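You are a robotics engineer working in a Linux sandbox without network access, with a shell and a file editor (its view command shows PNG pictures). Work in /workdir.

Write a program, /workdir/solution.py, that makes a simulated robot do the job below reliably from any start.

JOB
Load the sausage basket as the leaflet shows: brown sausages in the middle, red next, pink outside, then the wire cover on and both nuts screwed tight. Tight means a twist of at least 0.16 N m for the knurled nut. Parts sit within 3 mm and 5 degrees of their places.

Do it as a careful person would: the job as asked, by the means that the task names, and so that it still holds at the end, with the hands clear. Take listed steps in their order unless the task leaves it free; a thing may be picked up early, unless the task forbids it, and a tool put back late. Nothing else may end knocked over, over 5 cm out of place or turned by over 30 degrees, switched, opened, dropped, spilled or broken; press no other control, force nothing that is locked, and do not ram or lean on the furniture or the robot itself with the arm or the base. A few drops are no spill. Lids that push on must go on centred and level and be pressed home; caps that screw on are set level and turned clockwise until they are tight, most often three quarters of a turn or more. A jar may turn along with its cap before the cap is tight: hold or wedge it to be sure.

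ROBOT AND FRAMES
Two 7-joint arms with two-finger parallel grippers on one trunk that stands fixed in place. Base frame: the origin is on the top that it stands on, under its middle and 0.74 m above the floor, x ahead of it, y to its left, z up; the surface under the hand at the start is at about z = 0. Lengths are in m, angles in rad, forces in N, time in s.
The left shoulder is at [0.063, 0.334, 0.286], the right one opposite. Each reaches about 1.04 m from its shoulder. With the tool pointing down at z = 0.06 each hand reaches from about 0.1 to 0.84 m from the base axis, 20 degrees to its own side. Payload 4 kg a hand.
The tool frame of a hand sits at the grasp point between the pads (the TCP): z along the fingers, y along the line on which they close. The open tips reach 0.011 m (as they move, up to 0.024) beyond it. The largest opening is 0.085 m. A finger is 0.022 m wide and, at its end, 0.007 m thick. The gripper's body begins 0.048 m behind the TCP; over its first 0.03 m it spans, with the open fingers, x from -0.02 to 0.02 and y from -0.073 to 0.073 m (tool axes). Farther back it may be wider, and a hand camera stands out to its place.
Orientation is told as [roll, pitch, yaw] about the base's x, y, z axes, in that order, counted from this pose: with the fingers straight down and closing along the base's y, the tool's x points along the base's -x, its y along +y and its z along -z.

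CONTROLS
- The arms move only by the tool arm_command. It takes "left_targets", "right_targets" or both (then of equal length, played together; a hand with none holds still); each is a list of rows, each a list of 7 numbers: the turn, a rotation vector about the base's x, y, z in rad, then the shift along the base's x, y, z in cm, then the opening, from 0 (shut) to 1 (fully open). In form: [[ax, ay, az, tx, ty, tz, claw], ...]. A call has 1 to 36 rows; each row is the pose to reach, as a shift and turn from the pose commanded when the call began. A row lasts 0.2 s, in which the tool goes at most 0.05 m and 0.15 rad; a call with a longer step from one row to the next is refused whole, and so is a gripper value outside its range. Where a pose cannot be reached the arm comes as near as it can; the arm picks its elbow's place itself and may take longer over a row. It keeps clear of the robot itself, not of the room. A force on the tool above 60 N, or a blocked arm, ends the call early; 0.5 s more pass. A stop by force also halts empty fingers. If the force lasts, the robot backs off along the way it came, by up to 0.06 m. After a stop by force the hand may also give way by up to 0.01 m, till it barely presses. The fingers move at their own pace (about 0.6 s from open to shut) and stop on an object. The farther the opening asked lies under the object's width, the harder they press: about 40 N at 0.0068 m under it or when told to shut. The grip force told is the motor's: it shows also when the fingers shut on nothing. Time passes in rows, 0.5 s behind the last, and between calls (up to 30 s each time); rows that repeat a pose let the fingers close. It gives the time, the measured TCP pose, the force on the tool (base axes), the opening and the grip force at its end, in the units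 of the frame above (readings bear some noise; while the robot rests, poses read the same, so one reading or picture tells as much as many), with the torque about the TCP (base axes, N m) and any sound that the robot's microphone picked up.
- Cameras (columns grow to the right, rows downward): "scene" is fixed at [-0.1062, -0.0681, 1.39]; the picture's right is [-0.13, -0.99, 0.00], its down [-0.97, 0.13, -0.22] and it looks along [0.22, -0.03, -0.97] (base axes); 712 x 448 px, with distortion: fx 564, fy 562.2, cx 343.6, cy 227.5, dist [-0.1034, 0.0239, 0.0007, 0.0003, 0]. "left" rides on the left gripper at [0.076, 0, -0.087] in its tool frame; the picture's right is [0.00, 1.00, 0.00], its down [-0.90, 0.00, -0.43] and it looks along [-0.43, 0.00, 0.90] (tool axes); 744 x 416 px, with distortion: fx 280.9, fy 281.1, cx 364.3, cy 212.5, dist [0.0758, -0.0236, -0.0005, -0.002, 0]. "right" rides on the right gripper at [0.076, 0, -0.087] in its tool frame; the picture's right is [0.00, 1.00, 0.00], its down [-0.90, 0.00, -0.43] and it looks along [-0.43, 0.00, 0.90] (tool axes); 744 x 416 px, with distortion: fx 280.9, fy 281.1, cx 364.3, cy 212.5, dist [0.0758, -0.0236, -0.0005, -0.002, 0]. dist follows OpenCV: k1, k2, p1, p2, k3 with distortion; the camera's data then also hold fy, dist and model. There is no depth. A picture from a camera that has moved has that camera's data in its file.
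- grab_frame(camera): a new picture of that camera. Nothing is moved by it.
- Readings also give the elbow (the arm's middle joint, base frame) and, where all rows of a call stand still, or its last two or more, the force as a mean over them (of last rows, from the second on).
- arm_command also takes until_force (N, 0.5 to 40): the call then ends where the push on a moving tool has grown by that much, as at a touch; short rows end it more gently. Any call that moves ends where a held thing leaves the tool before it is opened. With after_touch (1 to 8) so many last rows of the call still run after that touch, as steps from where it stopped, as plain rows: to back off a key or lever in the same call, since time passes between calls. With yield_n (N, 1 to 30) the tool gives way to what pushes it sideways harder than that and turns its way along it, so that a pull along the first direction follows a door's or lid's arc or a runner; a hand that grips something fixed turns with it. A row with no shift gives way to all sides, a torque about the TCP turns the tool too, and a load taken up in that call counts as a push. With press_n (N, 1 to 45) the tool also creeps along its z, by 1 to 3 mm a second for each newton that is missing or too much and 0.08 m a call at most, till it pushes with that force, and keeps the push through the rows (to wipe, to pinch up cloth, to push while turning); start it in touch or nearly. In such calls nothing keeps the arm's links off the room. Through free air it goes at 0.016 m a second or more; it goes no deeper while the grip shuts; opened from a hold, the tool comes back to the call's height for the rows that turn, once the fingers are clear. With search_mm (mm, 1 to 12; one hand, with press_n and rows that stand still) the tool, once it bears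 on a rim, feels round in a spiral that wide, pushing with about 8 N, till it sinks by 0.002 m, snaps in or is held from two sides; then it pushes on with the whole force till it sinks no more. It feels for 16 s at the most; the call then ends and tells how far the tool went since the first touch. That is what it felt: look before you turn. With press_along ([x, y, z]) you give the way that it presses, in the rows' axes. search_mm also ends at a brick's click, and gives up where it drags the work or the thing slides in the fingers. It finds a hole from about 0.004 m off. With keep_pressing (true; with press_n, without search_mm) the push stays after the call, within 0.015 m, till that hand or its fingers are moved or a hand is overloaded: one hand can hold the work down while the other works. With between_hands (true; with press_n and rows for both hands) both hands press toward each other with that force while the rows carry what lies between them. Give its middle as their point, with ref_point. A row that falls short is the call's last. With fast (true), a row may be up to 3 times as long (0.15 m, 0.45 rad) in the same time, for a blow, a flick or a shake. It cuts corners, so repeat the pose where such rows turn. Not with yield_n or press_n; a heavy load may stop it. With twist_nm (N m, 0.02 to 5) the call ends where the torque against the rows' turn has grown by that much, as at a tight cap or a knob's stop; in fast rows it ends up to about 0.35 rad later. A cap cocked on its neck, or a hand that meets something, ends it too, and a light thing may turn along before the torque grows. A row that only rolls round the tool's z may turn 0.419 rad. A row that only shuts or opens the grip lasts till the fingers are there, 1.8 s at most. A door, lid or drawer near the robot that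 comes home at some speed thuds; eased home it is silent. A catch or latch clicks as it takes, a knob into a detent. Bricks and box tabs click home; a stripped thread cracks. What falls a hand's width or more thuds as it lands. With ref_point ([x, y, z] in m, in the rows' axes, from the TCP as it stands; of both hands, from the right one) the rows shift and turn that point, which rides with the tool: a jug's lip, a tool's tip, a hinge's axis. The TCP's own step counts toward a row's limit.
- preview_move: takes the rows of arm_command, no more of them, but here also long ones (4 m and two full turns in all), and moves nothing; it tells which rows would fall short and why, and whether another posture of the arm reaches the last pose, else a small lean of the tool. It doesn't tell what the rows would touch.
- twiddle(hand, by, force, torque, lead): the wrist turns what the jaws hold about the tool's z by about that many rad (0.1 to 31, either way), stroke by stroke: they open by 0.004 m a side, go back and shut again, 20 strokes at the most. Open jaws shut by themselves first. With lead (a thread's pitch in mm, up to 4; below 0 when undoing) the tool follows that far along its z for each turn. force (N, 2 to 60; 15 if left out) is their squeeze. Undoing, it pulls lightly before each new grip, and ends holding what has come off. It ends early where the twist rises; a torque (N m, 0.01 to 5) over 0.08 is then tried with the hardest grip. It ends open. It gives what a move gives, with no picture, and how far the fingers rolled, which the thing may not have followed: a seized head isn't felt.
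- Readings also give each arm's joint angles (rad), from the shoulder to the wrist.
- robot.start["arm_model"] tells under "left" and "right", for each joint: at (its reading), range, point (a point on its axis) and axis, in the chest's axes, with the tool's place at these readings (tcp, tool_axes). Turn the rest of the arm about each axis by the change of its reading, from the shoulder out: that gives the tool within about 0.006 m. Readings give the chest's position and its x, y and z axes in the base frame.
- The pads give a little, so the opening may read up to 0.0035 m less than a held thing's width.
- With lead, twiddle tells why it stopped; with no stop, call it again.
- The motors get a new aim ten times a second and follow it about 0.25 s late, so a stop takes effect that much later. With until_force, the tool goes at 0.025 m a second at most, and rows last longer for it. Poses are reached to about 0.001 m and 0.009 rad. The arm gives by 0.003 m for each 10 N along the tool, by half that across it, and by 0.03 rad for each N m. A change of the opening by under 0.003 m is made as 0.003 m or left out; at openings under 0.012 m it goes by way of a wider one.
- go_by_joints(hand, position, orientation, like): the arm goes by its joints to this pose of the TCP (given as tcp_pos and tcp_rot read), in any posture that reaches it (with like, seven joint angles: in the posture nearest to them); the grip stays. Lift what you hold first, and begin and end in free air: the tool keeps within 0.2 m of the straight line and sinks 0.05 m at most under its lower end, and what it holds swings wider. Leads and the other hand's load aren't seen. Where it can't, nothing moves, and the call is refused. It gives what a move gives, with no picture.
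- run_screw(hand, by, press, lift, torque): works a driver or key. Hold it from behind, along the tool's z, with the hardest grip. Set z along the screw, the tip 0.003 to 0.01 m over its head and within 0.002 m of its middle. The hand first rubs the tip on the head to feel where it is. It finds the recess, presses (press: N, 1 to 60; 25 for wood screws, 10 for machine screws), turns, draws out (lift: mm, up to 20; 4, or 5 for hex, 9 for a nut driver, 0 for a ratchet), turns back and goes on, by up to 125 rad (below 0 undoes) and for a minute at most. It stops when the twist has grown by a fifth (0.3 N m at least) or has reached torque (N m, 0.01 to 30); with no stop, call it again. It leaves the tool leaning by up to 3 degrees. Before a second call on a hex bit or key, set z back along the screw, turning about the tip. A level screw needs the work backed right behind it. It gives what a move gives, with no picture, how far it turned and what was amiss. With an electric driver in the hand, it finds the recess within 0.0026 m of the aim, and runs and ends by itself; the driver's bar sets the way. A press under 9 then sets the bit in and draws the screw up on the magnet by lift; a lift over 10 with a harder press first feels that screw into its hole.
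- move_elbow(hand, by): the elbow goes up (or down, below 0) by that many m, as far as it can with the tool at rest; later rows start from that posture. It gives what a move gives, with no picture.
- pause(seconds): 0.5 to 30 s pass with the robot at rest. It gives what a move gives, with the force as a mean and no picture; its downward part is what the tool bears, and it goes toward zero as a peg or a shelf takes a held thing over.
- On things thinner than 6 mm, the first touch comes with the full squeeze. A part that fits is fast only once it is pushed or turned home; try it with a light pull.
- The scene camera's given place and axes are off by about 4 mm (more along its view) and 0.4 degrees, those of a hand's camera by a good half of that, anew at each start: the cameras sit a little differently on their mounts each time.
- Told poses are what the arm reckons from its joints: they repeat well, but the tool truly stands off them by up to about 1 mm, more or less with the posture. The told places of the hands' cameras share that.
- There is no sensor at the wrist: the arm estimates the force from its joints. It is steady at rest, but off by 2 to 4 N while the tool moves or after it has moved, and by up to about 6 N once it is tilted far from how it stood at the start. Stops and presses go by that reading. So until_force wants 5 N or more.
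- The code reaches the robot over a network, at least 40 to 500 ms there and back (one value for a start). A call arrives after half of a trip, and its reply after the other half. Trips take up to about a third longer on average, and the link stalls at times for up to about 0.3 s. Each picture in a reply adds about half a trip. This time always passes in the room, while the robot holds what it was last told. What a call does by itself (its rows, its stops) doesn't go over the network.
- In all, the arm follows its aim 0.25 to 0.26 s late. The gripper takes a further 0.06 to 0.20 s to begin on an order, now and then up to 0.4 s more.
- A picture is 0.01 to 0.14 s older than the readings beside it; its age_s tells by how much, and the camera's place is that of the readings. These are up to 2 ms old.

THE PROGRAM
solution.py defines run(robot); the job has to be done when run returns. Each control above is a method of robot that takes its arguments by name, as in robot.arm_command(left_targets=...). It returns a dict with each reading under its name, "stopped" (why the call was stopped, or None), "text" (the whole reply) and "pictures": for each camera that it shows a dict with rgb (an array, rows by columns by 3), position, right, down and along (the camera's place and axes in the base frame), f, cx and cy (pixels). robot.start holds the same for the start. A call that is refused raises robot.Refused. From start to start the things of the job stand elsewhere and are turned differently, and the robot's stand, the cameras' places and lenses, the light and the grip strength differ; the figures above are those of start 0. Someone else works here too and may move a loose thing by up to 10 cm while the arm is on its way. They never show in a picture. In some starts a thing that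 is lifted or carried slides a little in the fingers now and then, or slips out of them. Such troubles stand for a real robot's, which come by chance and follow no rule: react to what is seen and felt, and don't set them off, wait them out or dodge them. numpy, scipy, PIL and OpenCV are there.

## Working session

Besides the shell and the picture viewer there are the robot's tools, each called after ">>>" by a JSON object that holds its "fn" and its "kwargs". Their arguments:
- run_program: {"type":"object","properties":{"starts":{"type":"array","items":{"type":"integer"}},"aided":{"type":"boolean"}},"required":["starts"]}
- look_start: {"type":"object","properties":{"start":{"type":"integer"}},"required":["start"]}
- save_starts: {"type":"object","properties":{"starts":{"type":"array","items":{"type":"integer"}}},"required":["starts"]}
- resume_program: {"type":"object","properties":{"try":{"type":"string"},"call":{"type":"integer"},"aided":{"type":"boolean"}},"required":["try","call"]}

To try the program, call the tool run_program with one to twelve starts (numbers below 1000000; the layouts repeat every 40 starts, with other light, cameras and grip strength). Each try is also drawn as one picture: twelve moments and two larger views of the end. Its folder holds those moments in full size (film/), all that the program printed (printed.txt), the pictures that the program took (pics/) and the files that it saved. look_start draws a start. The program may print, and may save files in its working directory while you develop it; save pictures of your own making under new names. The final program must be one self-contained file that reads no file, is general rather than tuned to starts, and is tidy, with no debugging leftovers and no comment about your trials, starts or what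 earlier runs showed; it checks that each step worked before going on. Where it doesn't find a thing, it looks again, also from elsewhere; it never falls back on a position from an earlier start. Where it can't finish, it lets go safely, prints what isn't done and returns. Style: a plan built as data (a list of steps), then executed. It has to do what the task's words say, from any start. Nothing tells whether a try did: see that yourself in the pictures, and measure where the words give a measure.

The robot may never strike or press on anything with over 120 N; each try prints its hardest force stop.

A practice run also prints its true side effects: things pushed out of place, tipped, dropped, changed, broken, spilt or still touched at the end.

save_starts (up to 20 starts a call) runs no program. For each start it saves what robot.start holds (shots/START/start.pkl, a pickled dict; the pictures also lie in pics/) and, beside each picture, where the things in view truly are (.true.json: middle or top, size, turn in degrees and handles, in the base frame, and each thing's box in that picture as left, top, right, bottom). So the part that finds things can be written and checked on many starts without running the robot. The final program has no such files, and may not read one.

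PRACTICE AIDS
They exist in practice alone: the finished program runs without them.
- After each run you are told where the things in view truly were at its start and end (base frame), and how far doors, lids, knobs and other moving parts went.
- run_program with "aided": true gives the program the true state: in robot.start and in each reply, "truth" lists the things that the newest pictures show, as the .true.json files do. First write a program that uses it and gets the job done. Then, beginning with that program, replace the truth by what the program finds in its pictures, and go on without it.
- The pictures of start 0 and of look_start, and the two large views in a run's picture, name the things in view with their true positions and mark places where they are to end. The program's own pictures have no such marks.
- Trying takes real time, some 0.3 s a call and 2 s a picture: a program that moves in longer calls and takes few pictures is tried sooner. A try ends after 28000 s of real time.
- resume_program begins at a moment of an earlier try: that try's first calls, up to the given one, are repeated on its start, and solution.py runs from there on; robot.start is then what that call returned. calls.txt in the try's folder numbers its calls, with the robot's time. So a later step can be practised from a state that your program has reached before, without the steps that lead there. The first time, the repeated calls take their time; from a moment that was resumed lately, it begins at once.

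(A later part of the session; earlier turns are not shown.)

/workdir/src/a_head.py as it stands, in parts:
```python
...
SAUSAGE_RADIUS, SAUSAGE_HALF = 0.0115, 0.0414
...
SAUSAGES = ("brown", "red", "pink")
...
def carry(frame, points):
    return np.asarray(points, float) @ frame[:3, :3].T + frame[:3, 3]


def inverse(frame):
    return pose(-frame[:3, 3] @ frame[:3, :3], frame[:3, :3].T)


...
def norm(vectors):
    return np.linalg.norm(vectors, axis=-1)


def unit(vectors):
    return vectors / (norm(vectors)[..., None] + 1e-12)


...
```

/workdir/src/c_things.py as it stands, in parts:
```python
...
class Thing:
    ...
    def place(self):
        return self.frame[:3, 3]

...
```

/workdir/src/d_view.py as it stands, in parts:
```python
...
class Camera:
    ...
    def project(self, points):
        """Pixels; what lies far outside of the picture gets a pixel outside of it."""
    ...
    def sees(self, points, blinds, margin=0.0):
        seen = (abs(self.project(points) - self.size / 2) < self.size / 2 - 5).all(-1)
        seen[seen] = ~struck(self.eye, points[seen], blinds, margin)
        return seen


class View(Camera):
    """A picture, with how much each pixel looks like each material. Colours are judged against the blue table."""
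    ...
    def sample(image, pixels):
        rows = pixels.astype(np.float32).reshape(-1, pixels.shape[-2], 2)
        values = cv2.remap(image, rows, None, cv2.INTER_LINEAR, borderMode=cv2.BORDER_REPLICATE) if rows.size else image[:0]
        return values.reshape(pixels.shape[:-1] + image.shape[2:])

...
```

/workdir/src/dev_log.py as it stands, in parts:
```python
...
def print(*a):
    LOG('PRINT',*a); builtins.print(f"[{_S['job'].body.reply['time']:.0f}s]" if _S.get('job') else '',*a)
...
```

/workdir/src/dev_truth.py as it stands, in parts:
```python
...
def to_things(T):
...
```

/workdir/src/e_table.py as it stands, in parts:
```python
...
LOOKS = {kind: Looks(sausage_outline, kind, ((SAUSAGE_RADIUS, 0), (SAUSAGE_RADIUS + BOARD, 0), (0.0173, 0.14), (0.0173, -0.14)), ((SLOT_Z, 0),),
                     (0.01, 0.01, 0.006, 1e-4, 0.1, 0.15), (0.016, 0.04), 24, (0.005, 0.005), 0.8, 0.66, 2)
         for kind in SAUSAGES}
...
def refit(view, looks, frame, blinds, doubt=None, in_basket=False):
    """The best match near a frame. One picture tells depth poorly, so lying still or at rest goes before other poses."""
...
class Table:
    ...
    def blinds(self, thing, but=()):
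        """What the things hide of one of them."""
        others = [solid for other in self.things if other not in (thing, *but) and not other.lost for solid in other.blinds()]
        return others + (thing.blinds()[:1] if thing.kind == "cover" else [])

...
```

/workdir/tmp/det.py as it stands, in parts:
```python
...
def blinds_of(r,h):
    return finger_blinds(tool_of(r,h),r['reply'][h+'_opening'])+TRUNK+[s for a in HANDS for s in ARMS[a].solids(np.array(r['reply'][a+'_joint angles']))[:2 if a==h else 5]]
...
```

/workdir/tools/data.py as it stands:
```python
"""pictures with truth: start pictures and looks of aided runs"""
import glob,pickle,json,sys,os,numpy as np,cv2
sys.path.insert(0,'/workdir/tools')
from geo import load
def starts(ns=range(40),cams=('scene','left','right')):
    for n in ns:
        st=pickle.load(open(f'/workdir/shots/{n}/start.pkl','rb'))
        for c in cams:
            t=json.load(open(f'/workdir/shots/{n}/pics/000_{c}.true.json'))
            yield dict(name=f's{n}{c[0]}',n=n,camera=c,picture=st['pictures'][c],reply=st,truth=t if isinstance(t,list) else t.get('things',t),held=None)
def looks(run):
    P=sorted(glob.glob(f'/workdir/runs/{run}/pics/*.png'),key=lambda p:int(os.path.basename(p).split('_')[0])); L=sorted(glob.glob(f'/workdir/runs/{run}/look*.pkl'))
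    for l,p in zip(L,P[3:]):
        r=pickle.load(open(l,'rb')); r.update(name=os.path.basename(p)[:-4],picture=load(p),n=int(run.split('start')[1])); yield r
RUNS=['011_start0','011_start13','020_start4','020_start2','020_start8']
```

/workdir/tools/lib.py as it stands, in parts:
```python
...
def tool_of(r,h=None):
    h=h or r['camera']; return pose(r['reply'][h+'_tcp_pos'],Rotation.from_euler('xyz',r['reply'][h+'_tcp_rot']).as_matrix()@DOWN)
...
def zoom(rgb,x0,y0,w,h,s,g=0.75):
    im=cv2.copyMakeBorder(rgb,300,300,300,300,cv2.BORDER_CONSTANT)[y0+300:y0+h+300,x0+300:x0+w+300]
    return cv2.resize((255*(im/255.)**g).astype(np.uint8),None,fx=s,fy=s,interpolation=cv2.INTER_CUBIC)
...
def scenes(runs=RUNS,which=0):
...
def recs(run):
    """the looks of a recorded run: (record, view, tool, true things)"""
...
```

```bash
cd /workdir; sed -n 250,480p src/g_job.py; cat src/dev_truth.py src/dev_log.py
```

```text
            tool = shifted(self.aim(reach), (reach.target.frame @ reach.variant)[:3, :3] @ nudge)
            if apart(approach(tool)[1], body.tool(hold.hand)):
                raise Trouble("the goal has changed")
            body.move(hold.hand, shifted(tool, 0.02 * Z), within=0.0004)
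            short = body.lower(hold.hand, shifted(tool, -0.002 * Z), 6) - 0.002
            self.check_hold()
            if short < 0.004 and (hold.thing.kind != "nut" or self.start_thread()):
                return True
            body.move(hold.hand, approach(tool)[1], step=0.005)
        return False

    def start_thread(self):
        """Turns the nut a little on the stud, and tries with a light pull whether the thread has caught."""
        hand, body = self.hold.hand, self.body
        start = body.tool(hand)
        centre, heights = (start @ self.hold.in_hand)[:3, 3], []
        body.follow(hand, stroke(shifted(start, -0.001 * Z), centre, 0, START_TURN))
        for _ in range(2):
            body.follow(hand, body.line(hand, shifted(body.tool(hand), 0.0025 * Z), 0.002))
            heights.append(body.tool(hand)[2, 3])
        if heights[1] - heights[0] < 0.0013:
            self.hold.thing.turned = START_TURN
            body.follow(hand, [shifted(body.tool(hand), -0.0025 * Z)])
            return True
        body.follow(hand, stroke(start, centre, START_TURN, -0.1))
        return False

    # ---- the steps

    def seats(self, step):
        return [Goal(seat, self.table.basket) for seat in step.seats]

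    def open_seats(self, step):
        return [goal for goal in self.seats(step) if not any(step.check(t, goal) for t in self.table.of(step.kind))]

    def loose(self, step):
        return [t for t in self.table.of(step.kind) if not any(step.check(t, goal) for goal in self.seats(step))]

    def put_on(self, step):
        """Fills one of the step's open seats; what lies askew in the basket is taken first."""
        goals = self.open_seats(step)
        if self.hold and self.hold.thing.kind != step.kind:
            self.set_down()
        if not self.hold:
            things = [thing for thing in self.loose(step) if thing in self.table.riders()][:1] or self.loose(step)
            way = self.transfer(things, goals)
            if not way:
                return self.relay(things, goals)
            self.take(*way)
        reach = self.bring(goals)
        if reach and self.fit(reach):
            self.let_go()
        else:
            self.set_down()

    def relay(self, things, goals):
        """Where no single grip serves both ends, moves a thing to a spot from which one does."""
        kind = things[0].kind
        for skew in SKEWS if kind in SAUSAGES else SKEWS[:1]:
            if not any(self.way_to_take(hand, things, GRIPS[kind].tool(pitch), skew=skew) for pitch in PITCHES for hand in HANDS):
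                continue
            for spot in self.table.free_spots(things[0]):
                way = self.transfer([Thing(kind, spot.frame)], goals, 3) and self.transfer(things, [spot], skew=skew)
                if way:
                    self.take(*way)
                    return self.set_down([spot])
        raise Trouble(f"no hand gets the {kind} to the basket")

    def tighten(self, step):
        """Screws one nut down, stroke by stroke, till the twist has risen and the fingers slip."""
        nut, grip, body = self.loose(step)[0], GRIPS["nut"], self.body
        bound, way = np.inf, None
        for sweep, pitch, hand in itertools.product(SWEEPS, PITCHES, HANDS):
            cost = 2 / sweep + 1.5 * abs(pitch)
            reach = self.way_to_take(hand, [nut], grip.tool(pitch), bound - cost, sweep)
            if reach:
                bound, way = cost + reach.cost, (hand, reach)
        if not way:
            raise Trouble("no hand can turn the nut")
        hand, reach = way
        start, space = self.come_to(hand, reach)[2], self.space(hand, grip.release)
        centre, angle, stops = nut.place.copy(), 0.0, []
        while not nut.tight and nut.turned < MOST_TURN:
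            body.follow(hand, stroke(start, centre, angle, 0) if angle else [], grip.release if angle else None)
            body.fingers(hand, grip.squeeze)
            if abs(body.opening(hand) - grip.width) > 0.002 or space.link_gap(body.joints(hand)) < 0.005:
                break
            last = stops[-2:] == [True, True]
            feeling = nut.turned >= RUN_DOWN and not last
            sweep = min(reach.sweep, 1.0 if feeling or last else max(RUN_DOWN - nut.turned, 0.5))
            stop = body.follow(hand, stroke(start, centre, 0, sweep), **({"twist_nm": TIGHT_TWIST} if feeling else {}))
            angle = (heading(start) - heading(body.tool(hand)) + 0.5) % (2 * np.pi) - 0.5
            if stop and not feeling:
                break
            stops += [bool(stop)] * feeling
            start = shifted(start, -Z * NUT_LEAD * angle / (2 * np.pi) * (nut.turned < RUN_DOWN))
            nut.turned, nut.tight = nut.turned + angle, last
        nut.frame, nut.doubt = shifted(nut.frame, (start - reach.tool_at(nut.frame))[2, 3] * Z), 0.003
        self.withdraw(hand, grip)
        if not nut.tight:
            raise Trouble("the nut did not come tight")

    # ---- the whole

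    def next_step(self, plan):
        """The first step that is not done, or None. What seems to lie askew in the basket is looked at twice."""
        self.survey(["basket"])
        for _ in range(0 if self.hold else 2):
            self.survey([step.kind for step in self.undone(plan)[:1]])
            self.inspect(plan)
            if self.table.basket.seen and all(thing.placed or thing.turned for thing in self.table.riders()):
                break
        steps = self.undone(plan)[:1]
        self.survey(["basket"] + [step.kind for step in steps if not self.hold])
        return steps[0] if steps else None

    def undone(self, plan):
        return [step for step in plan if not self.table.of("basket") or self.open_seats(step)]

    def recover(self):
        """After a trouble: keeps what is well held, lets go of all else, and brings the hands up."""
        try:
            if self.hold and self.hold.thing.turned:
                self.let_go()
            if self.hold:
                self.check_hold()
        except Trouble as trouble:
            print(trouble)
        for hand in () if self.hold else HANDS:
            self.body.fingers(hand, max(self.body.asked[hand], GRIPS["nut"].release))
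        self.rise()

    def finish(self):
        """Lays down what is still held, and takes both arms to rest."""
        if self.hold:
            self.set_down()
        for hand in HANDS:
            self.travel(hand, self.rests[hand])


def own_blinds(hand, joints, tool, opening, other_joints):
    """What the robot itself hides from a hand's camera."""
    return finger_blinds(tool, opening) + TRUNK + ARMS[hand].solids(joints)[:2] + ARMS[other_hand(hand)].solids(other_joints)


def pitch_cost(pitch):
    """Upright fingers are best; leaning the camera toward the table spoils its view the most."""
    return 1.5 * abs(pitch) - 0.7 * pitch


def stroke(tool, centre, first, last):
    """The poses of a clockwise turn about a nut, between two angles."""
    return [screwed(tool, centre, a) for a in np.linspace(first, last, int(abs(last - first) / 0.135) + 2)[1:]]


def apart(a, b):
    """Whether two poses differ so much that a way planned for one does not serve for the other."""
    return norm(a[:3, 3] - b[:3, 3]) > 0.018 or abs(a[:3, :3] - b[:3, :3]).max() > 0.25


def lies_at(thing, goal, within):
    off = inverse(goal.frame) @ thing.frame
    return norm(off[:2, 3]) < within and abs(off[2, 3]) < 0.004 and norm(off[1:3, 0]) < 0.07


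def sits(thing, goal):
    return thing.placed and lies_at(thing, goal, 0.004)


def is_started(nut, goal):
    return nut.turned is not None and norm((nut.place - goal.frame[:3, 3])[:2]) < 0.02


def is_tight(nut, goal):
    return is_started(nut, goal) and nut.tight


@dataclass(eq=False)
class Step:
    name: str
    kind: str
    seats: list     # frames on the basket
    action: object
    check: object


def slots(x):
    return [flat(side * x, 0, SLOT_Z, np.pi / 2) for side in (1, -1)]


STUDS = [flat(side * STUD_X, 0, STARTED_NUT_Z, 0) for side in (1, -1)]
PLAN = [
    Step("brown sausages in the middle", "brown", slots(0.019), Job.put_on, sits),
    Step("red sausages next to them", "red", slots(0.057), Job.put_on, sits),
    Step("pink sausages outside", "pink", slots(0.095), Job.put_on, sits),
    Step("wire cover on the studs", "cover", [flat(0, 0, STUD_SHOULDER, 0)], Job.put_on, sits),
    Step("nuts started on the studs", "nut", STUDS, Job.put_on, is_started),
    Step("nuts screwed tight", "nut", STUDS, Job.tighten, is_tight),
]


def run(robot):
    job = Job(robot)
    tries, step = dict.fromkeys([None, *PLAN], 0), None
    while tries[step] < MOST_TRIES:
        try:
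            if not any(tries.values()):
                job.survey(LOOKS)
            step = job.next_step(PLAN)
            if step is None:
                break
            step.action(job, step)
        except Trouble as trouble:
            print(trouble)
            job.recover()
        tries[step] += 1
    try:
        job.finish()
    except Trouble as trouble:
        print(trouble)
    for step in job.undone(PLAN):
        print("Not done:", step.name)

KIND={'beef sausage':'brown','chorizo sausage':'red','pork sausage':'pink','knurled nut':'nut','wire cover':'cover','sausage basket':'basket'}
def to_things(T):
    out=[];leaf=[]
    for t in T:
        k=KIND.get(t['name']); c=t['centre']; a=np.radians(t['yaw'])
        if t['name']=='leaflet': leaf.append(flat(c[0],c[1],0,a+np.pi/2)@flat(-0.095,0,0,0))
        if not k: continue
        if k in('cover','basket'): f=flat(c[0],c[1],c[2]-t['size'][2]/2,a)
        elif k=='nut': f=flat(*c,0)
        else: f=flat(*c,a+np.pi/2)
        th=Thing(k,f); th.tilt=t['tilt']; out.append(th)
    return out,leaf

import pickle,time,builtins
np.set_printoptions(precision=1,suppress=True,linewidth=220)
def LOG(*a):
    open('log.txt','a').write(' '.join(str(round(float(x),4) if isinstance(x,(float,np.floating)) else x) for x in a)+'\n')
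def print(*a):
    LOG('PRINT',*a); builtins.print(f"[{_S['job'].body.reply['time']:.0f}s]" if _S.get('job') else '',*a)
_S=dict(n=0,truth=[],rec=[])
class _Robot:
    def __init__(s,r): s.r=r; s.start=r.start; s.Refused=r.Refused; _S['truth']=r.start.get('truth',[]); _S['rec'].append(('start',None,{k:v for k,v in r.start.items()}))
    def __getattr__(s,name):
        def f(**k):
            try: rep=getattr(s.r,name)(**k)
            except s.Refused as e: _S['rec'].append((name,k,str(e))); raise
            keep=dict(rep)
            if name=='grab_frame':
                _S['truth']=rep.get('truth',[]); _S['n']+=1
            else: keep.pop('pictures',None); keep.pop('truth',None)
            _S['rec'].append((name,k,keep)); 
            if rep.get('stopped'): LOG('   stop',name,rep['stopped'][:70])
            return rep
        return f
def _err(t,truth):
    c=[u for u in truth if u.kind==t.kind or u.kind in SAUSAGES and t.kind in SAUSAGES]
    u=min(c,key=lambda u:norm(u.place-t.place),default=None)
    if u is None or norm(u.place-t.place)>0.03: return f'{t.kind}?'
    e=(t.place-u.place)*1000; a=np.degrees(wrap(heading(t.frame)-heading(u.frame),np.pi))
    return f"{t.kind[:2]}{'*' if t.held else ''}{'' if u.kind==t.kind else '!='+u.kind}({e[0]:.1f},{e[1]:.1f},{e[2]:.1f}"+('' if t.kind=='nut' else f',{a:.1f}°')+')'
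def _wrap(cls,name,after=None,before=None):
    f=getattr(cls,name)
    def g(self,*a,**k):
        if before: before(self,*a,**k)
        r=f(self,*a,**k)
        if after: after(self,r,*a,**k)
        return r
    setattr(cls,name,g)
def _look(job,r,hand,reply=None,inspection=False):
    _S['job']=job; truth=to_things(_S['truth'])[0]; eye=job.body.tool(hand)[:3,3]
    near=[t for t in job.table.things if t.seen and (t.kind in('basket','cover') or norm(t.place-eye)<0.2 and norm((t.place-eye)[:2])<0.07) or t.held]
    LOG(f"  look{_S['n']} {hand[0]} t{job.body.reply['time']:.0f} z{eye[2]:.2f} miss{job.table.missing()}",*([_err(t,truth) for t in near] if truth else [t.kind[:2] for t in near]))
    if truth and job.hold:
        u=min(truth,key=lambda u:norm(u.place-job.hold.thing.place)); _S['ih']=carry(inverse(job.body.tool(hand)),u.place)*1000
        if norm(_S['ih']-_S['ih0'])>2.2: LOG('  SLID',_S['ih']-_S['ih0'],'tilt',u.tilt)
_wrap(Job,'look',_look)
_wrap(Table,'lose',before=lambda T,t:LOG('  LOSE',t.kind,t.place*1000))
_wrap(Job,'take',lambda j,r,hand,reach:LOG('take',hand,reach.target.kind,'open',j.body.opening(hand),'F',j.body.reply[hand+'_grip_force'],'cost',round(reach.cost,1),'pitch',round(-reach.tool[0,2],2)))
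_wrap(Job,'take',lambda j,r,hand,reach:_S.update(ih0=j.hold.in_hand[:3,3]*1000))
_wrap(Job,'relay',before=lambda j,things,goals:print('relay',things[0].kind))
_wrap(Job,'set_down',before=lambda j,*a:print('set_down',j.hold.thing.kind))
_wrap(Body,'lower',lambda b,r,hand,tool,force:LOG('  lower short',round(r*1000,1)))
_wrap(Job,'start_thread',lambda j,r:LOG('  thread',r))
def _insp(j,r,plan):
    B=j.table.basket; LOG('inspect',*[f"{t.kind[:2]}{carry(inverse(B.frame),t.place)*1000}" +'P'*int(t.placed) for t in j.table.riders() if t not in j.table.pinned()])
_wrap(Job,'inspect',_insp)
_rh=refit_held
def refit_held(view,looks,frame,blinds):
    m=_rh(view,looks,frame,blinds); d=inverse(frame)@m.frame; LOG('  held a',round(m.agreement,2),'s',round(m.share,2),d[:3,3]*1000,round(np.degrees(d[0,2]),1)); return m
_wd=Job.withdraw
_wrap(Job,'withdraw',before=lambda j,hand,grip:LOG('withdraw',[(round(t.turned/6.283,2),t.tight) for t in j.table.of('nut') if t.turned]))
_run=run
def run(robot):
    t0=time.process_time()
    try: _run(_Robot(robot))
    finally:
        pickle.dump(_S['rec'],open('rec.pkl','wb')); print('looks',_S['n'],'cpu',round(time.process_time()-t0))
```

```bash
cd /workdir; cat tools/lib.py; cat tools/mock.py; ls runs | tail -12; ls tmp/*.py
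```

```text
import sys,os,time; sys.path.insert(0,'/workdir/tools')
for _f in os.environ.get('SRC','a_head b_arm c_things d_view e_table dev_truth').split(): exec(compile(open(f'/workdir/src/{_f}.py').read(),_f,'exec'))
from data import *
np.set_printoptions(precision=2,suppress=True,linewidth=200)
def tool_of(r,h=None):
    h=h or r['camera']; return pose(r['reply'][h+'_tcp_pos'],Rotation.from_euler('xyz',r['reply'][h+'_tcp_rot']).as_matrix()@DOWN)
def draw(view,im,outline,frame,blinds=(),s=1,org=(0,0),col=(0,255,0)):
    line=outline(carry(inverse(frame),view.eye)); P=carry(frame,line[:,0]); seen=view.sees(P,blinds,0.001); uv=view.project(P)
    for p,k in zip(uv,seen):
        if p[0]>-50: cv2.circle(im,tuple(np.round(((p-org+0.5)*s-0.5)*16).astype(int).tolist()),14,col if k else (255,0,255),-1,cv2.LINE_AA,4)
def zoom(rgb,x0,y0,w,h,s,g=0.75):
    im=cv2.copyMakeBorder(rgb,300,300,300,300,cv2.BORDER_CONSTANT)[y0+300:y0+h+300,x0+300:x0+w+300]
    return cv2.resize((255*(im/255.)**g).astype(np.uint8),None,fx=s,fy=s,interpolation=cv2.INTER_CUBIC)
def sheet(ims,cols,f='/workdir/tmp/g.png'):
    while len(ims)%cols: ims.append(np.zeros_like(ims[0]))
    cv2.imwrite(f,np.vstack([np.hstack(ims[i:i+cols]) for i in range(0,len(ims),cols)])[...,::-1])
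def delta(a,b):
    d=inverse(a)@b; return np.r_[d[:3,3]*1000,np.degrees(Rotation.from_matrix(d[:3,:3]).as_rotvec())]
def resid(view,outline,material,frame,blinds=(),R=4):
    """per point: place, way out, offset of the nearest clear edge in mm, strength"""
    line=outline(carry(inverse(frame),view.eye)); seen=view.sees(carry(frame,line[:,0]),blinds,0.001); places,along,out=np.moveaxis(line[seen],1,0)
    if not seen.any(): return np.zeros((0,3,3)),np.zeros(0),np.zeros(0),np.zeros((0,3)),np.zeros(0,int)
    pixels=view.project(carry(frame,places)); flows=np.stack([view.project(carry(frame,places+1e-5*a))-pixels for a in np.eye(3)],-1)/1e-5
    n=unit(np.einsum("nij,nj->ni",flows,along)@[[0,1],[-1,0]]); n*=np.sign(np.einsum("ni,nij,nj->n",n,flows,out))[:,None]; g=np.einsum("ni,nij->nj",n,flows)
    o=np.arange(-2*R-6,2*R+7)/2; e=view.edges(material,pixels[:,None]+o[:,None]*n[:,None],4); k=(e*np.exp(-.5*(o/R*1.5)**2)).argmax(1); w=e*(abs(o-o[k][:,None])<=1)
    return line[seen],(w@o)/(w.sum(1)+1e-9)/norm(g)*1000,e[np.arange(len(k)),k],unit(g),np.nonzero(seen)[0]
def calib(n):
    st=pickle.load(open(f'/workdir/shots/{n}/start.pkl','rb')) if n<40 else None; out={}
    for h in HANDS:
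        v=View(st['pictures'][h]); T=tool_of(dict(reply=st),h); loc=inverse(v.frame)@T; line=pad_outline(st[h+'_opening'])
        L=np.stack([carry(loc,line[:,0]),line[:,1]@loc[:3,:3].T,line[:,2]@loc[:3,:3].T],1)
        m=max([match(v,lambda e:L,None,moved(v.frame,np.r_[dx,dy,0,0,0,0]),[.004]*3+[.004]*3,[],0.005) for dx in(0,.003,-.003) for dy in(0,.003,-.003)],key=lambda m:m.agreement)
        out[h]=(inverse(m.frame@loc)@v.frame,inverse(m.frame)@v.frame)
    return out
LOOK={'basket':(basket_outline,'dark',[.008,.008,.002,.006,.006,.05]),'cover':(cover_outline,'pale',[.008,.008,.002,.01,.01,.05]),'nut':(nut_outline,'brass',[.008,.008,.002,.01,.01,1e-4])}
LOOK.update({k:(sausage_outline,k,[.008,.008,.005,1e-4,.1,.15]) for k in SAUSAGES})
def scenes(runs=RUNS,which=0):
    for run in runs:
        M=calib(int(run.split('start')[1])%40)
        for r in looks(run):
            h=r['camera']
            if h=='scene': continue
            T=tool_of(r); v=View(r['picture'],T@M[h][0] if which==0 else Camera(r['picture']).frame@M[h][1])
            bl=finger_blinds(T,r['reply'][h+'_opening'])+TRUNK+[s for a in HANDS for s in ARMS[a].solids(np.array(r['reply'][a+'_joint angles']))[:2 if a==h else 5]]
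            things=to_things(r['truth'])[0]
            for t in things:
                t.held=bool(r['held']) and r['held'][1]==t.kind and norm(carry(t.frame,GRIPS[t.kind].middle*Z)-carry(T,0.02*Z))<0.03
                t.bl=bl+[s for u in things if u is not t for s in u.blinds()]+(t.solids()[1:] if t.kind=='cover' else [])
            r['run']=run; yield r,v,T,things
def recs(run):
    """the looks of a recorded run: (record, view, tool, true things)"""
    R=pickle.load(open(f'/workdir/runs/{run}/rec.pkl','rb')); st=R[0][2]; reply=st; n=0
    M={h:true_mount(st['pictures'][h],tool_of(dict(reply=st),h),st[h+'_opening']) for h in HANDS}
    for name,k,rep in R[1:]:
        if isinstance(rep,str): continue
        if name!='grab_frame': reply=rep; continue
        n+=1; h=k['camera']; r=dict(camera=h,reply=reply,picture=rep['pictures'][h],truth=rep.get('truth',[]),name=f'{run}:{n}',i=n,run=run)
        r['bl']=finger_blinds(tool_of(r),reply[h+'_opening'])+TRUNK+[s for a in HANDS for s in ARMS[a].solids(np.array(reply[a+'_joint angles']))[:2 if a==h else 5]]
        r['view']=lambda r=r,h=h:View(r['picture'],tool_of(r)@M[h]); yield r
"""kinematics-only stand-in for the robot, to exercise the planner"""
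import sys,time,os; sys.path.insert(0,'/workdir/tools')
SRC=os.environ.get('SRC','a_head b_arm c_things f_body dev_truth g_job').split()
exec(''.join(open(f'/workdir/src/{f}.py').read() for f in SRC))
import pickle,json
from plan import things as T0
from fence import edge as true_edge
np.set_printoptions(precision=3,suppress=True,linewidth=200)
NOTES=[]
def LOG(*a):
    if a[0]=='TROUBLE': NOTES.append('['+str(a[-1])+']')
    if a[0]=='relay': NOTES.append('relay')
    if a[0]=='tighten': NOTES.append(f'T{a[1][0]}{a[2]}/{-a[3]:.2f}')
    if a[0]=='take': NOTES.append(f'{a[2][0]}{a[1][0]}{-a[6]:+.1f}/{a[5]:.1f}')
    if a[0]=='END' and a[1]: NOTES.append(f'FAIL{a[1]}')
def DEBUG(*a): pass
class Mock:
    class Refused(Exception): pass
    def __init__(s,n,seed):
        st=pickle.load(open(f'/workdir/shots/{n%40}/start.pkl','rb')); s.q={h:np.array(st[h+'_joint angles']) for h in HANDS}; s.o=dict.fromkeys(HANDS,0.085)
        s.things,leaf=to_things(T0(n%40)); s.edge=true_edge(n%40); leaf=[l for l in leaf if l[1,3]<s.edge+0.8]
        B=[t for t in s.things if t.kind=='basket'][0]; s.leaf=leaf[0] if leaf else flat(0.52,B.place[1],0,0)
        s.boards=[t for t in T0(n%40) if t['name']=='meat board']
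        rnd=np.random.default_rng(n); s.held=None; s.t=0; s.calls=0; s.mingap=1; s.far=0
        for k,c in dict(brown=2,red=2,pink=2,nut=2).items():
            while len([t for t in s.things if t.kind==k])<c: s.things.append(Thing(k,flat(rnd.uniform(0.1,0.3),s.edge+0.06,0.008 if k=='nut' else 0.0115,0)))
        if n>=40:
            for t in rnd.permutation(s.things)[:4]:
                for _ in range(30):
                    f=shifted(t.frame,[*rnd.uniform(-0.07,0.07,2),0]); g=Thing(t.kind,f); P=np.vstack([carry(pose(c,a),[[0,0,0],h,-h,h*[1,-1,1],h*[-1,1,1]]) for c,a,h,r in g.solids()])
                    S=[x for u in s.things if u is not t for x in u.solids()]+TRUNK+tall_things(s.edge,s.leaf)
                    if distance(P,S).min()>0.028 and P[:,0].min()>-0.05 and P[:,1].max()<s.edge+0.7 and P[:,1].min()>s.edge+0.02: t.frame=f; break
        s.start=s.rep()
    def rep(s,stop=None):
        r=dict(stopped=stop,time=s.t); s.calls+=1
        for h in HANDS:
            T=ARMS[h].tool(s.q[h]); r.update({h+'_joint angles':list(s.q[h]),h+'_tcp_pos':T[:3,3],h+'_tcp_rot':Rotation.from_matrix(T[:3,:3]@DOWN).as_euler('xyz'),h+'_opening':s.o[h],h+'_grip_force':0,h+'_ft_force':0})
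            r[h+'_mean force']=[0,0,-8 if getattr(s,'pulled',0) else 0]
            if s.held and s.held[0]==h: s.held[1].frame=T@s.held[2]; s.far=max(s.far,T[2,3])
        return r
    def go_by_joints(s,hand,position,orientation,like):
        s.t+=1.9+2.45*abs(np.array(like)-s.q[hand]).max(); s.q[hand]=np.array(like); return s.rep()
    def pause(s,seconds): return s.rep()
    def grab_frame(s,camera): return {}
    def arm_command(s,**k):
        h=[h for h in HANDS if h+'_targets' in k][0]; A=ARMS[h]; T=A.tool(s.q[h]); rows=k[h+'_targets']; assert len(rows)<=36,len(rows); last=np.zeros(6)
        for r in rows:
            r=np.array(r); assert norm(r[3:6]-last[3:6])<=5 and norm((Rotation.from_rotvec(r[:3])*Rotation.from_rotvec(last[:3]).inv()).as_rotvec())<=0.15; last=r
            if s.held and s.held[1].kind=='nut' and abs(rows[-1][5]-0.25)<0.01: r[5]=0
            G=pose(T[:3,3]+r[3:6]/100,Rotation.from_rotvec(r[:3]).as_matrix()@T[:3,:3]); q=s.q[h].copy()
            def err(q):
                F=A.tool(q); return np.r_[G[:3,3]-F[:3,3],0.3*Rotation.from_matrix(G[:3,:3]@F[:3,:3].T).as_rotvec()]
            for it in range(6):
                e=err(q)
                if norm(e)<5e-5: break
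                p,R=A.forward(q+1e-4*np.eye(7))[3:]; F=A.tool(q); J=np.hstack([p-F[:3,3],0.3*Rotation.from_matrix(R@F[:3,:3].T).as_rotvec()]).T/1e-4
                q=np.clip(q+J.T@np.linalg.solve(J@J.T+1e-5*np.eye(6),e),A.LOW,A.HIGH)
            s.q[h]=q; s.t+=0.2; o=r[6]*0.085
            if s.held and s.held[0]==h and o>GRIPS[s.held[1].kind].width: s.held=None
            if not s.held and o<0.021:
                tip=carry(A.tool(q),0.02*Z); t=min([t for t in s.things if t.kind!='basket'],key=lambda t:norm(carry(t.frame,GRIPS[t.kind].middle*Z)-tip))
                s.held=(h,t,inverse(A.tool(q))@t.frame)
            s.o[h]=GRIPS[s.held[1].kind].width if s.held and s.held[0]==h else o
        s.pulled=rows[-1][5]>0.3; s.t+=0.5
        s.mingap=min(s.mingap,Space(h,tall_things(s.edge,s.leaf),s.q[other_hand(h)],0.03).link_gap(s.q[h]))
        return s.rep('twist' if 'twist_nm' in k else None)
class View:
    def __init__(s,*a): pass
class Table:
    def __init__(s,body):
        m=body.robot; s.things,s.edge,s.leaflet,s.boards=m.things,m.edge,m.leaf,dict(enumerate(m.boards))
    def update(s,*a,**k): pass
    def of(s,k): return [t for t in s.things if t.kind==k]
src=open('/workdir/src/dev_table.py').read(); exec('class _T:\n'+src[src.index('    @property'):src.index('EDGES=')])
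for k in('basket','tall','solids','free_spots'): setattr(Table,k,_T.__dict__[k])
if __name__=='__main__':
  for n in map(int,sys.argv[1:]):
    NOTES.clear(); m=Mock(n,0); t0=time.time(); run(m); N=[x for i,x in enumerate(NOTES) if i==0 or x!=NOTES[i-1]]
    print(n,f'{m.edge:.2f} cpu{time.time()-t0:.0f} sim{m.t:.0f} gap{m.mingap:.3f} hi{m.far:.2f}',' '.join(N).replace('+0.0','').replace('-0.0','').replace('0.','.'),flush=True)
019_start13
020_start2
020_start4
020_start8
021_start8
022_start8
023_start8
024_start4
025_start0
026_start0
026_start23
026_start4
tmp/blind.py
tmp/cand.py
tmp/cand_show.py
tmp/col.py
tmp/col2.py
tmp/dbg.py
tmp/det.py
tmp/det2.py
tmp/det3.py
tmp/det4.py
tmp/ev.py
tmp/fing.py
tmp/geom.py
tmp/held.py
tmp/heldv.py
tmp/near.py
tmp/res.py
tmp/sc.py
tmp/show.py
tmp/t1.py
tmp/t2.py
```

View /workdir/start0/pics/000_scene.png

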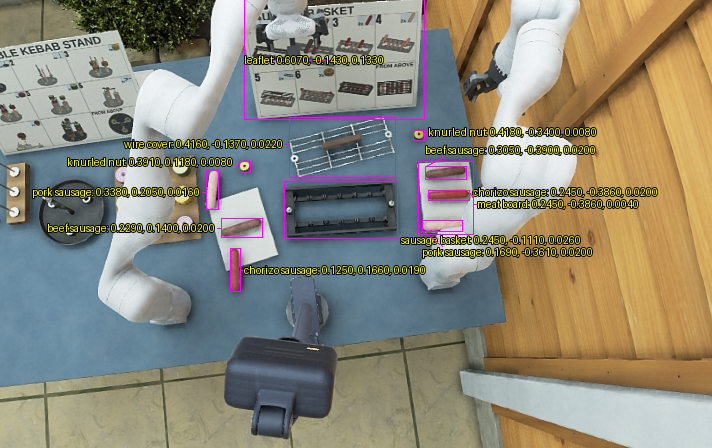

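```bash
cd /workdir; cat tmp/col2.py; cat tools/data.py; ls runs/026_start0 runs/026_start0/pics | head -30; cat runs/026_start0/log.txt | head -120
```

```text
exec(open('/workdir/tmp/det.py').read().split("if __name__")[0])
rows=[];ims=[]
def crop(r,v,t,txt):
    p=v.project(t.place[None])[0].astype(int); w=int(np.clip(.07*281/norm(t.place-v.eye),10,290)); org=p-(w,w)
    im=cv2.resize(zoom(r['picture']['rgb'],*org,2*w,2*w,1,1),(220,220)); cv2.putText(im,txt,(2,14),0,0.45,(255,0,0),1)
    mat=(np.minimum(v.materials[t.kind],1)*255).astype(np.uint8); return [im,cv2.resize(zoom(np.dstack([mat]*3),*org,2*w,2*w,1,1),(220,220))]
def allviews():
    for n in range(40):
        for r in list(starts([n]))[1:]:
            v=View(r['picture']); things=to_things(r['truth'])[0]; r['run']=''
            for t in things: t.bl=blinds_of(r,r['camera'])+[s for u in things if u is not t for s in u.blinds()]; t.held=False
            yield r,v,None,things
    yield from scenes()
for r,v,T,things in allviews():
    if any(u.kind=='cover' and u.place[2]>0.02 for u in things): continue
    for t in things:
        if t.kind not in SAUSAGES or norm(t.place-v.eye)>0.62: continue
        spots = carry(t.frame, grid(np.linspace(-0.04, 0.04, 15), np.array([-0.005, 0, 0.005]), 0.0).reshape(-1, 3)); spots=spots[v.sees(spots,t.bl)]
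        if len(spots)<23: continue
        c=np.median(v.sample(v.tones,v.project(spots)),0); rows.append((t.kind,t.held,norm(t.place-v.eye),*c))
        if t.kind=='pink' and (c[0]<0.045 or c[2]-1.5*c[0]<0.0) or t.kind=='brown' and (c[2]-1.5*c[0]>-0.15 or c[0]>0.42) or t.kind=='red' and c[0]<0.46: ims+=crop(r,v,t,f"{r['run'][4:]}{r['name']} {c}")
for k in SAUSAGES:
    for held in(False,True):
        C=np.array([x[3:] for x in rows if x[0]==k and x[1]==held]); q=[0,2,50,98,100]; print(k,held,len(C),'red',np.percentile(C[:,0],q),'light',np.percentile(C[:,2],q),'l-1.5r',np.percentile(C[:,2]-1.5*C[:,0],q))
print(len(ims)//2); sheet(ims[:30],6)
"""pictures with truth: start pictures and looks of aided runs"""
import glob,pickle,json,sys,os,numpy as np,cv2
sys.path.insert(0,'/workdir/tools')
from geo import load
def starts(ns=range(40),cams=('scene','left','right')):
    for n in ns:
        st=pickle.load(open(f'/workdir/shots/{n}/start.pkl','rb'))
        for c in cams:
            t=json.load(open(f'/workdir/shots/{n}/pics/000_{c}.true.json'))
            yield dict(name=f's{n}{c[0]}',n=n,camera=c,picture=st['pictures'][c],reply=st,truth=t if isinstance(t,list) else t.get('things',t),held=None)
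def looks(run):
    P=sorted(glob.glob(f'/workdir/runs/{run}/pics/*.png'),key=lambda p:int(os.path.basename(p).split('_')[0])); L=sorted(glob.glob(f'/workdir/runs/{run}/look*.pkl'))
    for l,p in zip(L,P[3:]):
        r=pickle.load(open(l,'rb')); r.update(name=os.path.basename(p)[:-4],picture=load(p),n=int(run.split('start')[1])); yield r
RUNS=['011_start0','011_start13','020_start4','020_start2','020_start8']
runs/026_start0:
calls.txt
film
film.png
log.txt
pics
printed.txt
rec.pkl
solution.py

runs/026_start0/pics:
000_left.json
000_left.png
000_right.json
000_right.png
000_scene.json
000_scene.png
006_left.json
006_left.png
009_left.json
009_left.png
013_left.json
013_left.png
015_left.json
015_left.png
025_left.json
025_left.png
028_left.json
028_left.png
040_left.json
  look0 l t0 z0.32 miss['basket', 'brown', 'red', 'pink', 'nut'] co(-1.6,-0.3,-0.3,0.0°)
  look0 r t0 z0.31 miss['basket', 'brown', 'red', 'pink', 'nut'] co(1.3,-0.2,-0.2,-0.4°)
  look1 l t24 z0.30 miss[] co(-1.0,0.4,-0.1,-0.1°) ba(-0.7,-0.8,-0.9,0.5°)
  look2 l t29 z0.22 miss[] co(-0.5,0.7,-0.4,-0.2°) ba(-0.4,-0.5,-0.7,0.5°)
inspect
  look3 l t38 z0.14 miss[] br(0.7,-0.5,-0.4,0.4°) re(0.5,-0.8,-0.7,0.0°) ba(-1.0,0.5,-0.7,0.4°)
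  look4 l t41 z0.06 miss[] br(-0.2,-0.7,-0.5,0.3°) re(0.1,-0.6,-0.6,0.0°)
  lower short 0.1
take left brown open 0.0216 F 10.1 cost 0.1 pitch 0.3
  held a 0.69 s 0.9 [0.3 0.1 0.4] -0.0
  look5 l t59 z0.14 miss[] br*(-0.0,0.7,-0.1,0.6°) ba(-0.2,-0.3,-0.4,0.5°)
  held a 0.79 s 0.83 [ 0.  -0.1 -0.2] -0.0
  look6 l t62 z0.07 miss[] br*(-0.0,0.1,0.2,0.5°) ba(0.5,0.0,-0.4,0.5°)
  lower short 2.1
withdraw []
  look7 l t78 z0.23 miss[] co(-0.1,1.1,-0.4,-0.1°) ba(-0.1,-0.3,-0.6,0.5°)
inspect br[-18.6  -0.3  26.2]P
  look8 l t95 z0.13 miss[] ba(0.7,-0.9,-0.5,0.5°) br(0.5,0.5,-0.2,-0.1°)
  look9 l t97 z0.07 miss[] br(0.3,0.1,-0.1,-0.1°)
  lower short -0.6
take left brown open 0.0219 F 8.4 cost 0.3 pitch 0.3
  held a 0.71 s 0.9 [-0.  -0.1  0. ] -0.0
  look10 l t111 z0.14 miss[] co(1.1,0.5,-0.1,-0.1°) ba(0.7,-0.7,-0.3,0.5°) br*(0.8,-0.0,0.7,0.6°)
  held a 0.78 s 0.91 [ 0.1  0.1 -0.3] -0.0
  look11 l t114 z0.07 miss[] co(1.2,0.8,-0.1,-0.1°) ba(0.6,-0.5,-0.0,0.5°) br*(1.3,0.8,0.1,-0.4°)
  lower short 1.6
withdraw []
  look12 l t129 z0.22 miss[] ba(1.3,0.8,-0.5,0.5°)
inspect br[-18.3  -0.   26.8]P br[19.2  0.7 26.8]P
  look13 l t140 z0.13 miss[] re(0.6,-0.6,-0.6,0.2°)
  look14 l t143 z0.07 miss[] re(0.8,-0.4,-0.5,0.2°)
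  lower short 0.1
take left red open 0.0228 F 15.0 cost 0.1 pitch 0.43
  held a 0.69 s 1.0 [-0.1  0.1  0.2] 0.0
  look15 l t160 z0.14 miss[] re*(0.0,0.4,-0.1,-0.3°) ba(-0.6,1.6,-0.7,0.5°)
  held a 0.81 s 1.0 [-0.  -0.1 -0.1] 0.0
  look16 l t162 z0.07 miss[] re*(0.1,0.5,-0.0,0.1°) ba(0.0,1.1,-0.3,0.5°)
  lower short 1.9
withdraw []
  look17 l t179 z0.23 miss[] co(-0.2,0.6,-0.1,-0.0°) ba(-0.1,-0.6,-0.2,0.5°)
inspect br[-18.9   0.1  26.8]P re[-56.7   0.3  26. ]P br[19.4  0.7 26.8]P
  look18 r t197 z0.14 miss['pink'] ba(0.2,-2.0,-0.2,0.4°) re(0.9,-0.6,0.9,-0.5°)
  LOSE red [125.9 165.4  19.9]
  look19 r t200 z0.06 miss['pink']
PRINT the red is not where it was
  LOSE brown [330.7 204.5  17.6]
  look20 r t208 z0.23 miss[] co(-0.1,-1.1,0.0,-0.5°) ba(0.2,-1.2,-0.4,0.1°)
inspect br[-18.7   0.5  26.9]P re[-56.2   0.7  26.1]P br[19.8  1.  26.8]P
  look21 r t213 z0.13 miss[] ba(-1.4,-2.2,-0.0,0.3°) re(-1.1,-0.2,-0.3,0.3°)
  look22 r t216 z0.06 miss[] re(-0.7,0.1,-0.6,0.4°)
  lower short -0.2
take right red open 0.0231 F 15.3 cost 0.3 pitch 0.15
  held a 0.56 s 1.0 [-0.5  0.2  2.3] 0.0
  look23 r t230 z0.14 miss[] ba(-0.5,-1.3,-0.6,0.1°) re*(-1.0,-0.2,1.8,0.3°)
  held a 0.69 s 1.0 [ 0.1 -0.  -0.1] 0.0
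  look24 r t232 z0.07 miss[] ba(-0.4,-1.4,-0.6,0.2°) re*(-1.5,0.5,1.4,0.2°)
   stop arm_command stopped in row 8 (right hand): the force on the tool changed by as muc
   stop arm_command stopped in row 2 (right hand): the force on the tool changed by as muc
  lower short 4.1
withdraw []
  look25 r t252 z0.21 miss[] co(1.4,-0.9,0.6,-0.4°) ba(1.0,-0.5,-1.1,0.1°)
inspect br[-18.6  -0.4  26.9]P re[-56.3  -0.1  26.1]P br[18.6  0.1 26.8]P re[56.8 -0.9 28.1]P
  look26 r t257 z0.13 miss[] co(-2.1,-0.4,0.6,-0.3°) pi(-0.9,0.4,1.5,-0.8°)
  look27 r t259 z0.06 miss[] co(-1.4,-0.3,0.8,-0.1°) pi(-0.5,0.2,1.6,-0.7°)
  lower short -0.4
take right pink open 0.0219 F 8.4 cost 0.0 pitch -0.0
  held a 0.74 s 1.0 [-0.2  0.   0.4] -0.1
  look28 r t274 z0.14 miss[] co(-0.6,-1.0,0.8,-0.5°) ba(-0.3,-0.9,-0.6,0.0°) pi*(-0.9,0.2,1.7,0.1°)
  held a 0.76 s 1.0 [-0.1  0.   0.1] -0.1
  look29 r t277 z0.07 miss[] co(-0.5,-0.8,0.3,0.0°) ba(-0.3,-0.5,-0.3,-0.0°) pi*(-0.7,0.0,1.5,-0.0°)
   stop arm_command stopped in row 8 (right hand): the force on the tool changed by as muc
   stop arm_command stopped in row 2 (right hand): the force on the tool changed by as muc
  lower short 3.8
withdraw []
  look30 r t298 z0.21 miss[] co(-0.5,-0.8,0.6,-0.5°) ba(-0.7,-0.9,-0.6,0.1°)
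inspect br[-19.1  -0.8  26.9]P re[-56.8  -0.3  26.2]P br[18.2 -0.3 26.9]P re[56.4 -1.5 28.1]P pi[94.4 -2.9 27.7]
  look31 r t301 z0.21 miss[] co(-0.9,-0.5,0.4,-0.5°) ba(-1.3,-0.4,-0.7,0.1°)
inspect br[-19.2  -1.1  26.9]P re[-56.8  -0.6  26.3]P br[18.1 -0.5 26.9]P re[56.2 -2.1 28.1]P pi[94.4 -2.9 27.7]
  look32 l t318 z0.15 miss[] ba(0.1,-0.7,-1.2,0.6°) pi(1.5,0.6,0.3,0.5°)
  look33 l t321 z0.07 miss[] ba(-0.5,-0.6,-0.9,0.6°) pi(1.6,0.5,-0.2,0.5°)
   stop arm_command stopped in row 8 (left hand): the force on the tool changed by as much
   stop arm_command stopped in row 3 (left hand): the force on the tool changed by as much
  lower short 13.0
PRINT something is in the fingers' way at the pink
  look34 l t337 z0.24 miss[] ba(0.4,-0.6,-0.7,0.5°)
inspect br[-19.4  -1.2  27. ]P re[-57.1  -0.8  26.3]P br[17.9 -0.7 26.9]P re[56.1 -2.  28.1]P pi[94.4 -3.4 27.1]
  look35 l t339 z0.24 miss[] ba(0.9,0.1,-1.1,0.6°)
inspect br[-19.3  -1.3  27. ]P re[-57.   -0.9  26.3]P br[17.9 -0.6 27. ]P re[56.2 -2.1 28.1]P pi[94.2 -3.2 27.1]
  look36 l t343 z0.15 miss[] ba(-0.0,0.0,-0.9,0.6°) pi(1.2,0.3,-0.1,0.4°)
  look37 l t345 z0.07 miss[] ba(0.3,-0.5,-0.7,0.5°) pi(1.6,-0.1,0.1,0.5°)
   stop arm_command stopped in row 8 (left hand): the force on the tool changed by as much
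   stop arm_command stopped in row 3 (left hand): the force on the tool changed by as much
  lower short 12.7
PRINT something is in the fingers' way at the pink
  look38 l t361 z0.23 miss[] ba(2.1,1.1,-0.3,0.5°)
inspect br[-19.3  -0.5  27. ]P re[-57.   -0.2  26.4]P br[17.8  0.1 27. ]P re[56.4 -0.9 28.1]P pi[94.3 -2.5 27.1]
  look39 l t365 z0.21 miss[] ba(1.5,0.5,-0.7,0.5°)
inspect br[-19.6   0.4  27. ]P re[-57.1   0.5  26.5]P br[17.7  0.8 27. ]P re[55.9  0.2 28. ]P pi[94.1 -1.7 27.1]P
  look40 l t376 z0.13 miss[] ba(0.1,1.0,-0.6,0.3°) pi(0.7,-0.4,-0.4,-0.2°)
  look41 l t379 z0.07 miss[] pi(0.8,-0.4,-0.3,-0.2°)
  lower short 2.0
take left pink open 0.0224 F 11.0 cost 0.7 pitch 0.3
  held a 0.67 s 1.0 [-1.   0.1  1.2] -0.0
  look42 l t395 z0.14 miss[] co(-0.9,0.9,0.3,-0.4°) ba(-0.3,1.4,-0.5,0.5°) pi*(0.4,-0.1,0.9,0.4°)
  held a 0.73 s 1.0 [ 0.  -0.   0.1] -0.0
  look43 l t398 z0.07 miss[] ba(-0.1,0.4,-0.3,0.5°) pi*(0.1,-0.6,0.4,0.4°)
PRINT the hand did not come to its pose
  held a 0.67 s 1.0 [-0.1  0.  -0.2] -0.0
  look44 l t406 z0.14 miss[] co(-0.3,0.7,0.2,-0.3°) ba(0.2,1.0,-0.4,0.4°) pi*(0.1,-0.2,0.8,0.4°)
  held a 0.72 s 1.0 [ 0.1 -0.   0.1] -0.0
  look45 l t408 z0.07 miss[] ba(-0.0,1.1,-0.1,0.4°) pi*(-0.1,0.9,0.8,0.4°)
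   stop arm_command stopped in row 8 (left hand): the force on the tool changed by as much
  lower short 2.6
withdraw []
  look46 l t421 z0.22 miss[] co(-0.8,-0.0,0.4,-0.1°) ba(-1.1,-0.8,-0.1,0.5°)
inspect br[-19.2  -0.6  26.3]P re[-57.4   0.   26.5]P br[18.1 -0.1 27.1]P pi[-95.7  -0.7  26.7]P re[56.5 -1.1 26.3]P pi[94.3 -2.7 27.1]P
  look47 l t430 z0.15 miss[] co(-0.1,-0.4,0.2,-0.0°) ba(-0.9,-0.5,-0.3,0.5°)
  look48 l t433 z0.08 miss[] co(-0.1,-0.1,-0.0,0.0°) ba(-1.1,-0.0,-0.2,0.5°)
  lower short -1.1
take left cover open 0.018 F 39.2 cost 0.1 pitch -0.0
```

```bash
cd /workdir; export OMP_NUM_THREADS=1; cat tmp/det.py | head -20; cat > tmp/col3.py <<'E'
exec(open('/workdir/tmp/det.py').read().split("if __name__")[0])
import pickle
def allviews():
    for n in range(40):
        for r in list(starts([n]))[1:]:
            v=View(r['picture']); things=to_things(r['truth'])[0]; r['run']=''
            for t in things: t.bl=blinds_of(r,r['camera'])+[s for u in things if u is not t for s in u.blinds()]; t.held=False
            yield r,v,None,things
    yield from scenes()
    for run in ('025_start0','026_start0','026_start23','026_start4'):
        for r in recs(run):
            v=r['view'](); things=to_things(r['truth'])[0]; T=tool_of(r)
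            for t in things: t.bl=r['bl']+[s for u in things if u is not t for s in u.blinds()]; t.held=norm(t.place-carry(T,0.02*Z))<0.02
            yield r,v,T,things
rows=[]
for r,v,T,things in allviews():
    if any(u.kind=='cover' and u.place[2]>0.02 for u in things): continue
    B=[u for u in things if u.kind=='basket']
    for t in things:
        if t.kind not in SAUSAGES or norm(t.place-v.eye)>0.62 or t.held: continue
        m=refit(v,LOOKS[t.kind],t.frame,t.bl,0.002,t.place[2]>0.023)
        if m.share<0.5 or m.agreement<0.45: continue
        f=m.frame
        eye=carry(inverse(f),v.eye); tow=unit(eye*(0,1,1)); a0=np.arctan2(tow[1],tow[2])
        A=np.radians(np.arange(-80,81,10)); xs=np.linspace(-0.04,0.04,15)
        P=np.stack(np.broadcast_arrays(xs[:,None],SAUSAGE_RADIUS*np.sin(A),SAUSAGE_RADIUS*np.cos(A)),-1)
        W=carry(f,P); ok=v.sees(W,t.bl); tones=v.sample(v.tones,v.project(W))
        p=v.project(t.place[None])[0]; w=int(np.clip(.07*281/norm(t.place-v.eye),10,290)); org=p.astype(int)-(w,w)
        rows.append(dict(kind=t.kind,name=f"{r.get('run','')[4:]}{r['name'][-7:]}",d=norm(t.place-v.eye),elev=unit(v.eye-t.place)[2],a0=a0,A=A,ok=ok,tones=tones,z=t.place[2],p=p,share=m.share,agree=m.agreement,im=cv2.resize(zoom(r['picture']['rgb'],*org,2*w,2*w,1,1),(160,160))))
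pickle.dump(rows,open('tmp/col3.pkl','wb')); print(len(rows))
E
time python tmp/col3.py
```

```text
exec(open('/workdir/tools/lib.py').read())
def blinds_of(r,h):
    return finger_blinds(tool_of(r,h),r['reply'][h+'_opening'])+TRUNK+[s for a in HANDS for s in ARMS[a].solids(np.array(r['reply'][a+'_joint angles']))[:2 if a==h else 5]]
def cmp(T,truth):
    out=[]
    for t in T.things:
        c=[u for u in truth if (u.kind==t.kind or u.kind in SAUSAGES and t.kind in SAUSAGES)]
        u=min(c,key=lambda u:norm(u.place-t.place),default=None)
        if u is None or norm(u.place-t.place)>0.012: out.append(f'FALSE-{t.kind}{t.place}' )
        else:
            e=norm((u.place-t.place)[:2])*1000; a=abs(np.degrees(wrap(heading(u.frame)-heading(t.frame),np.pi)))*(t.kind!='nut')
            out.append(f"{t.kind[:2]}{'' if u.kind==t.kind else '!='+u.kind}"+(f'({e:.0f},{a:.0f}°/{t.doubt*1000:.0f})' if e>3 or a>2.5 else ''))
    return ' '.join(out)
def leaf(T,R):
    L=[l for r in R for l in to_things(r['truth'])[1] if l[1,3]<T.edge+.8]
    return '-' if T.leaflet.frame is None else f'{delta(L[0],T.leaflet.frame)[[0,1,5]].round(0)}/{T.leaflet.doubt*1000:.0f}' if L else 'leaf'
if __name__=='__main__':
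  for n in map(int,sys.argv[1:]):
    R=list(starts([n])); T=Table(View(R[0]['picture'])); t0=time.time(); truth=[]
    for r in R: truth+=[u for u in to_things(r['truth'])[0] if not any(norm(u.place-w.place)<1e-3 for w in truth)]
1295
real	2m5.063s
user	2m3.602s
sys	0m1.039s
```

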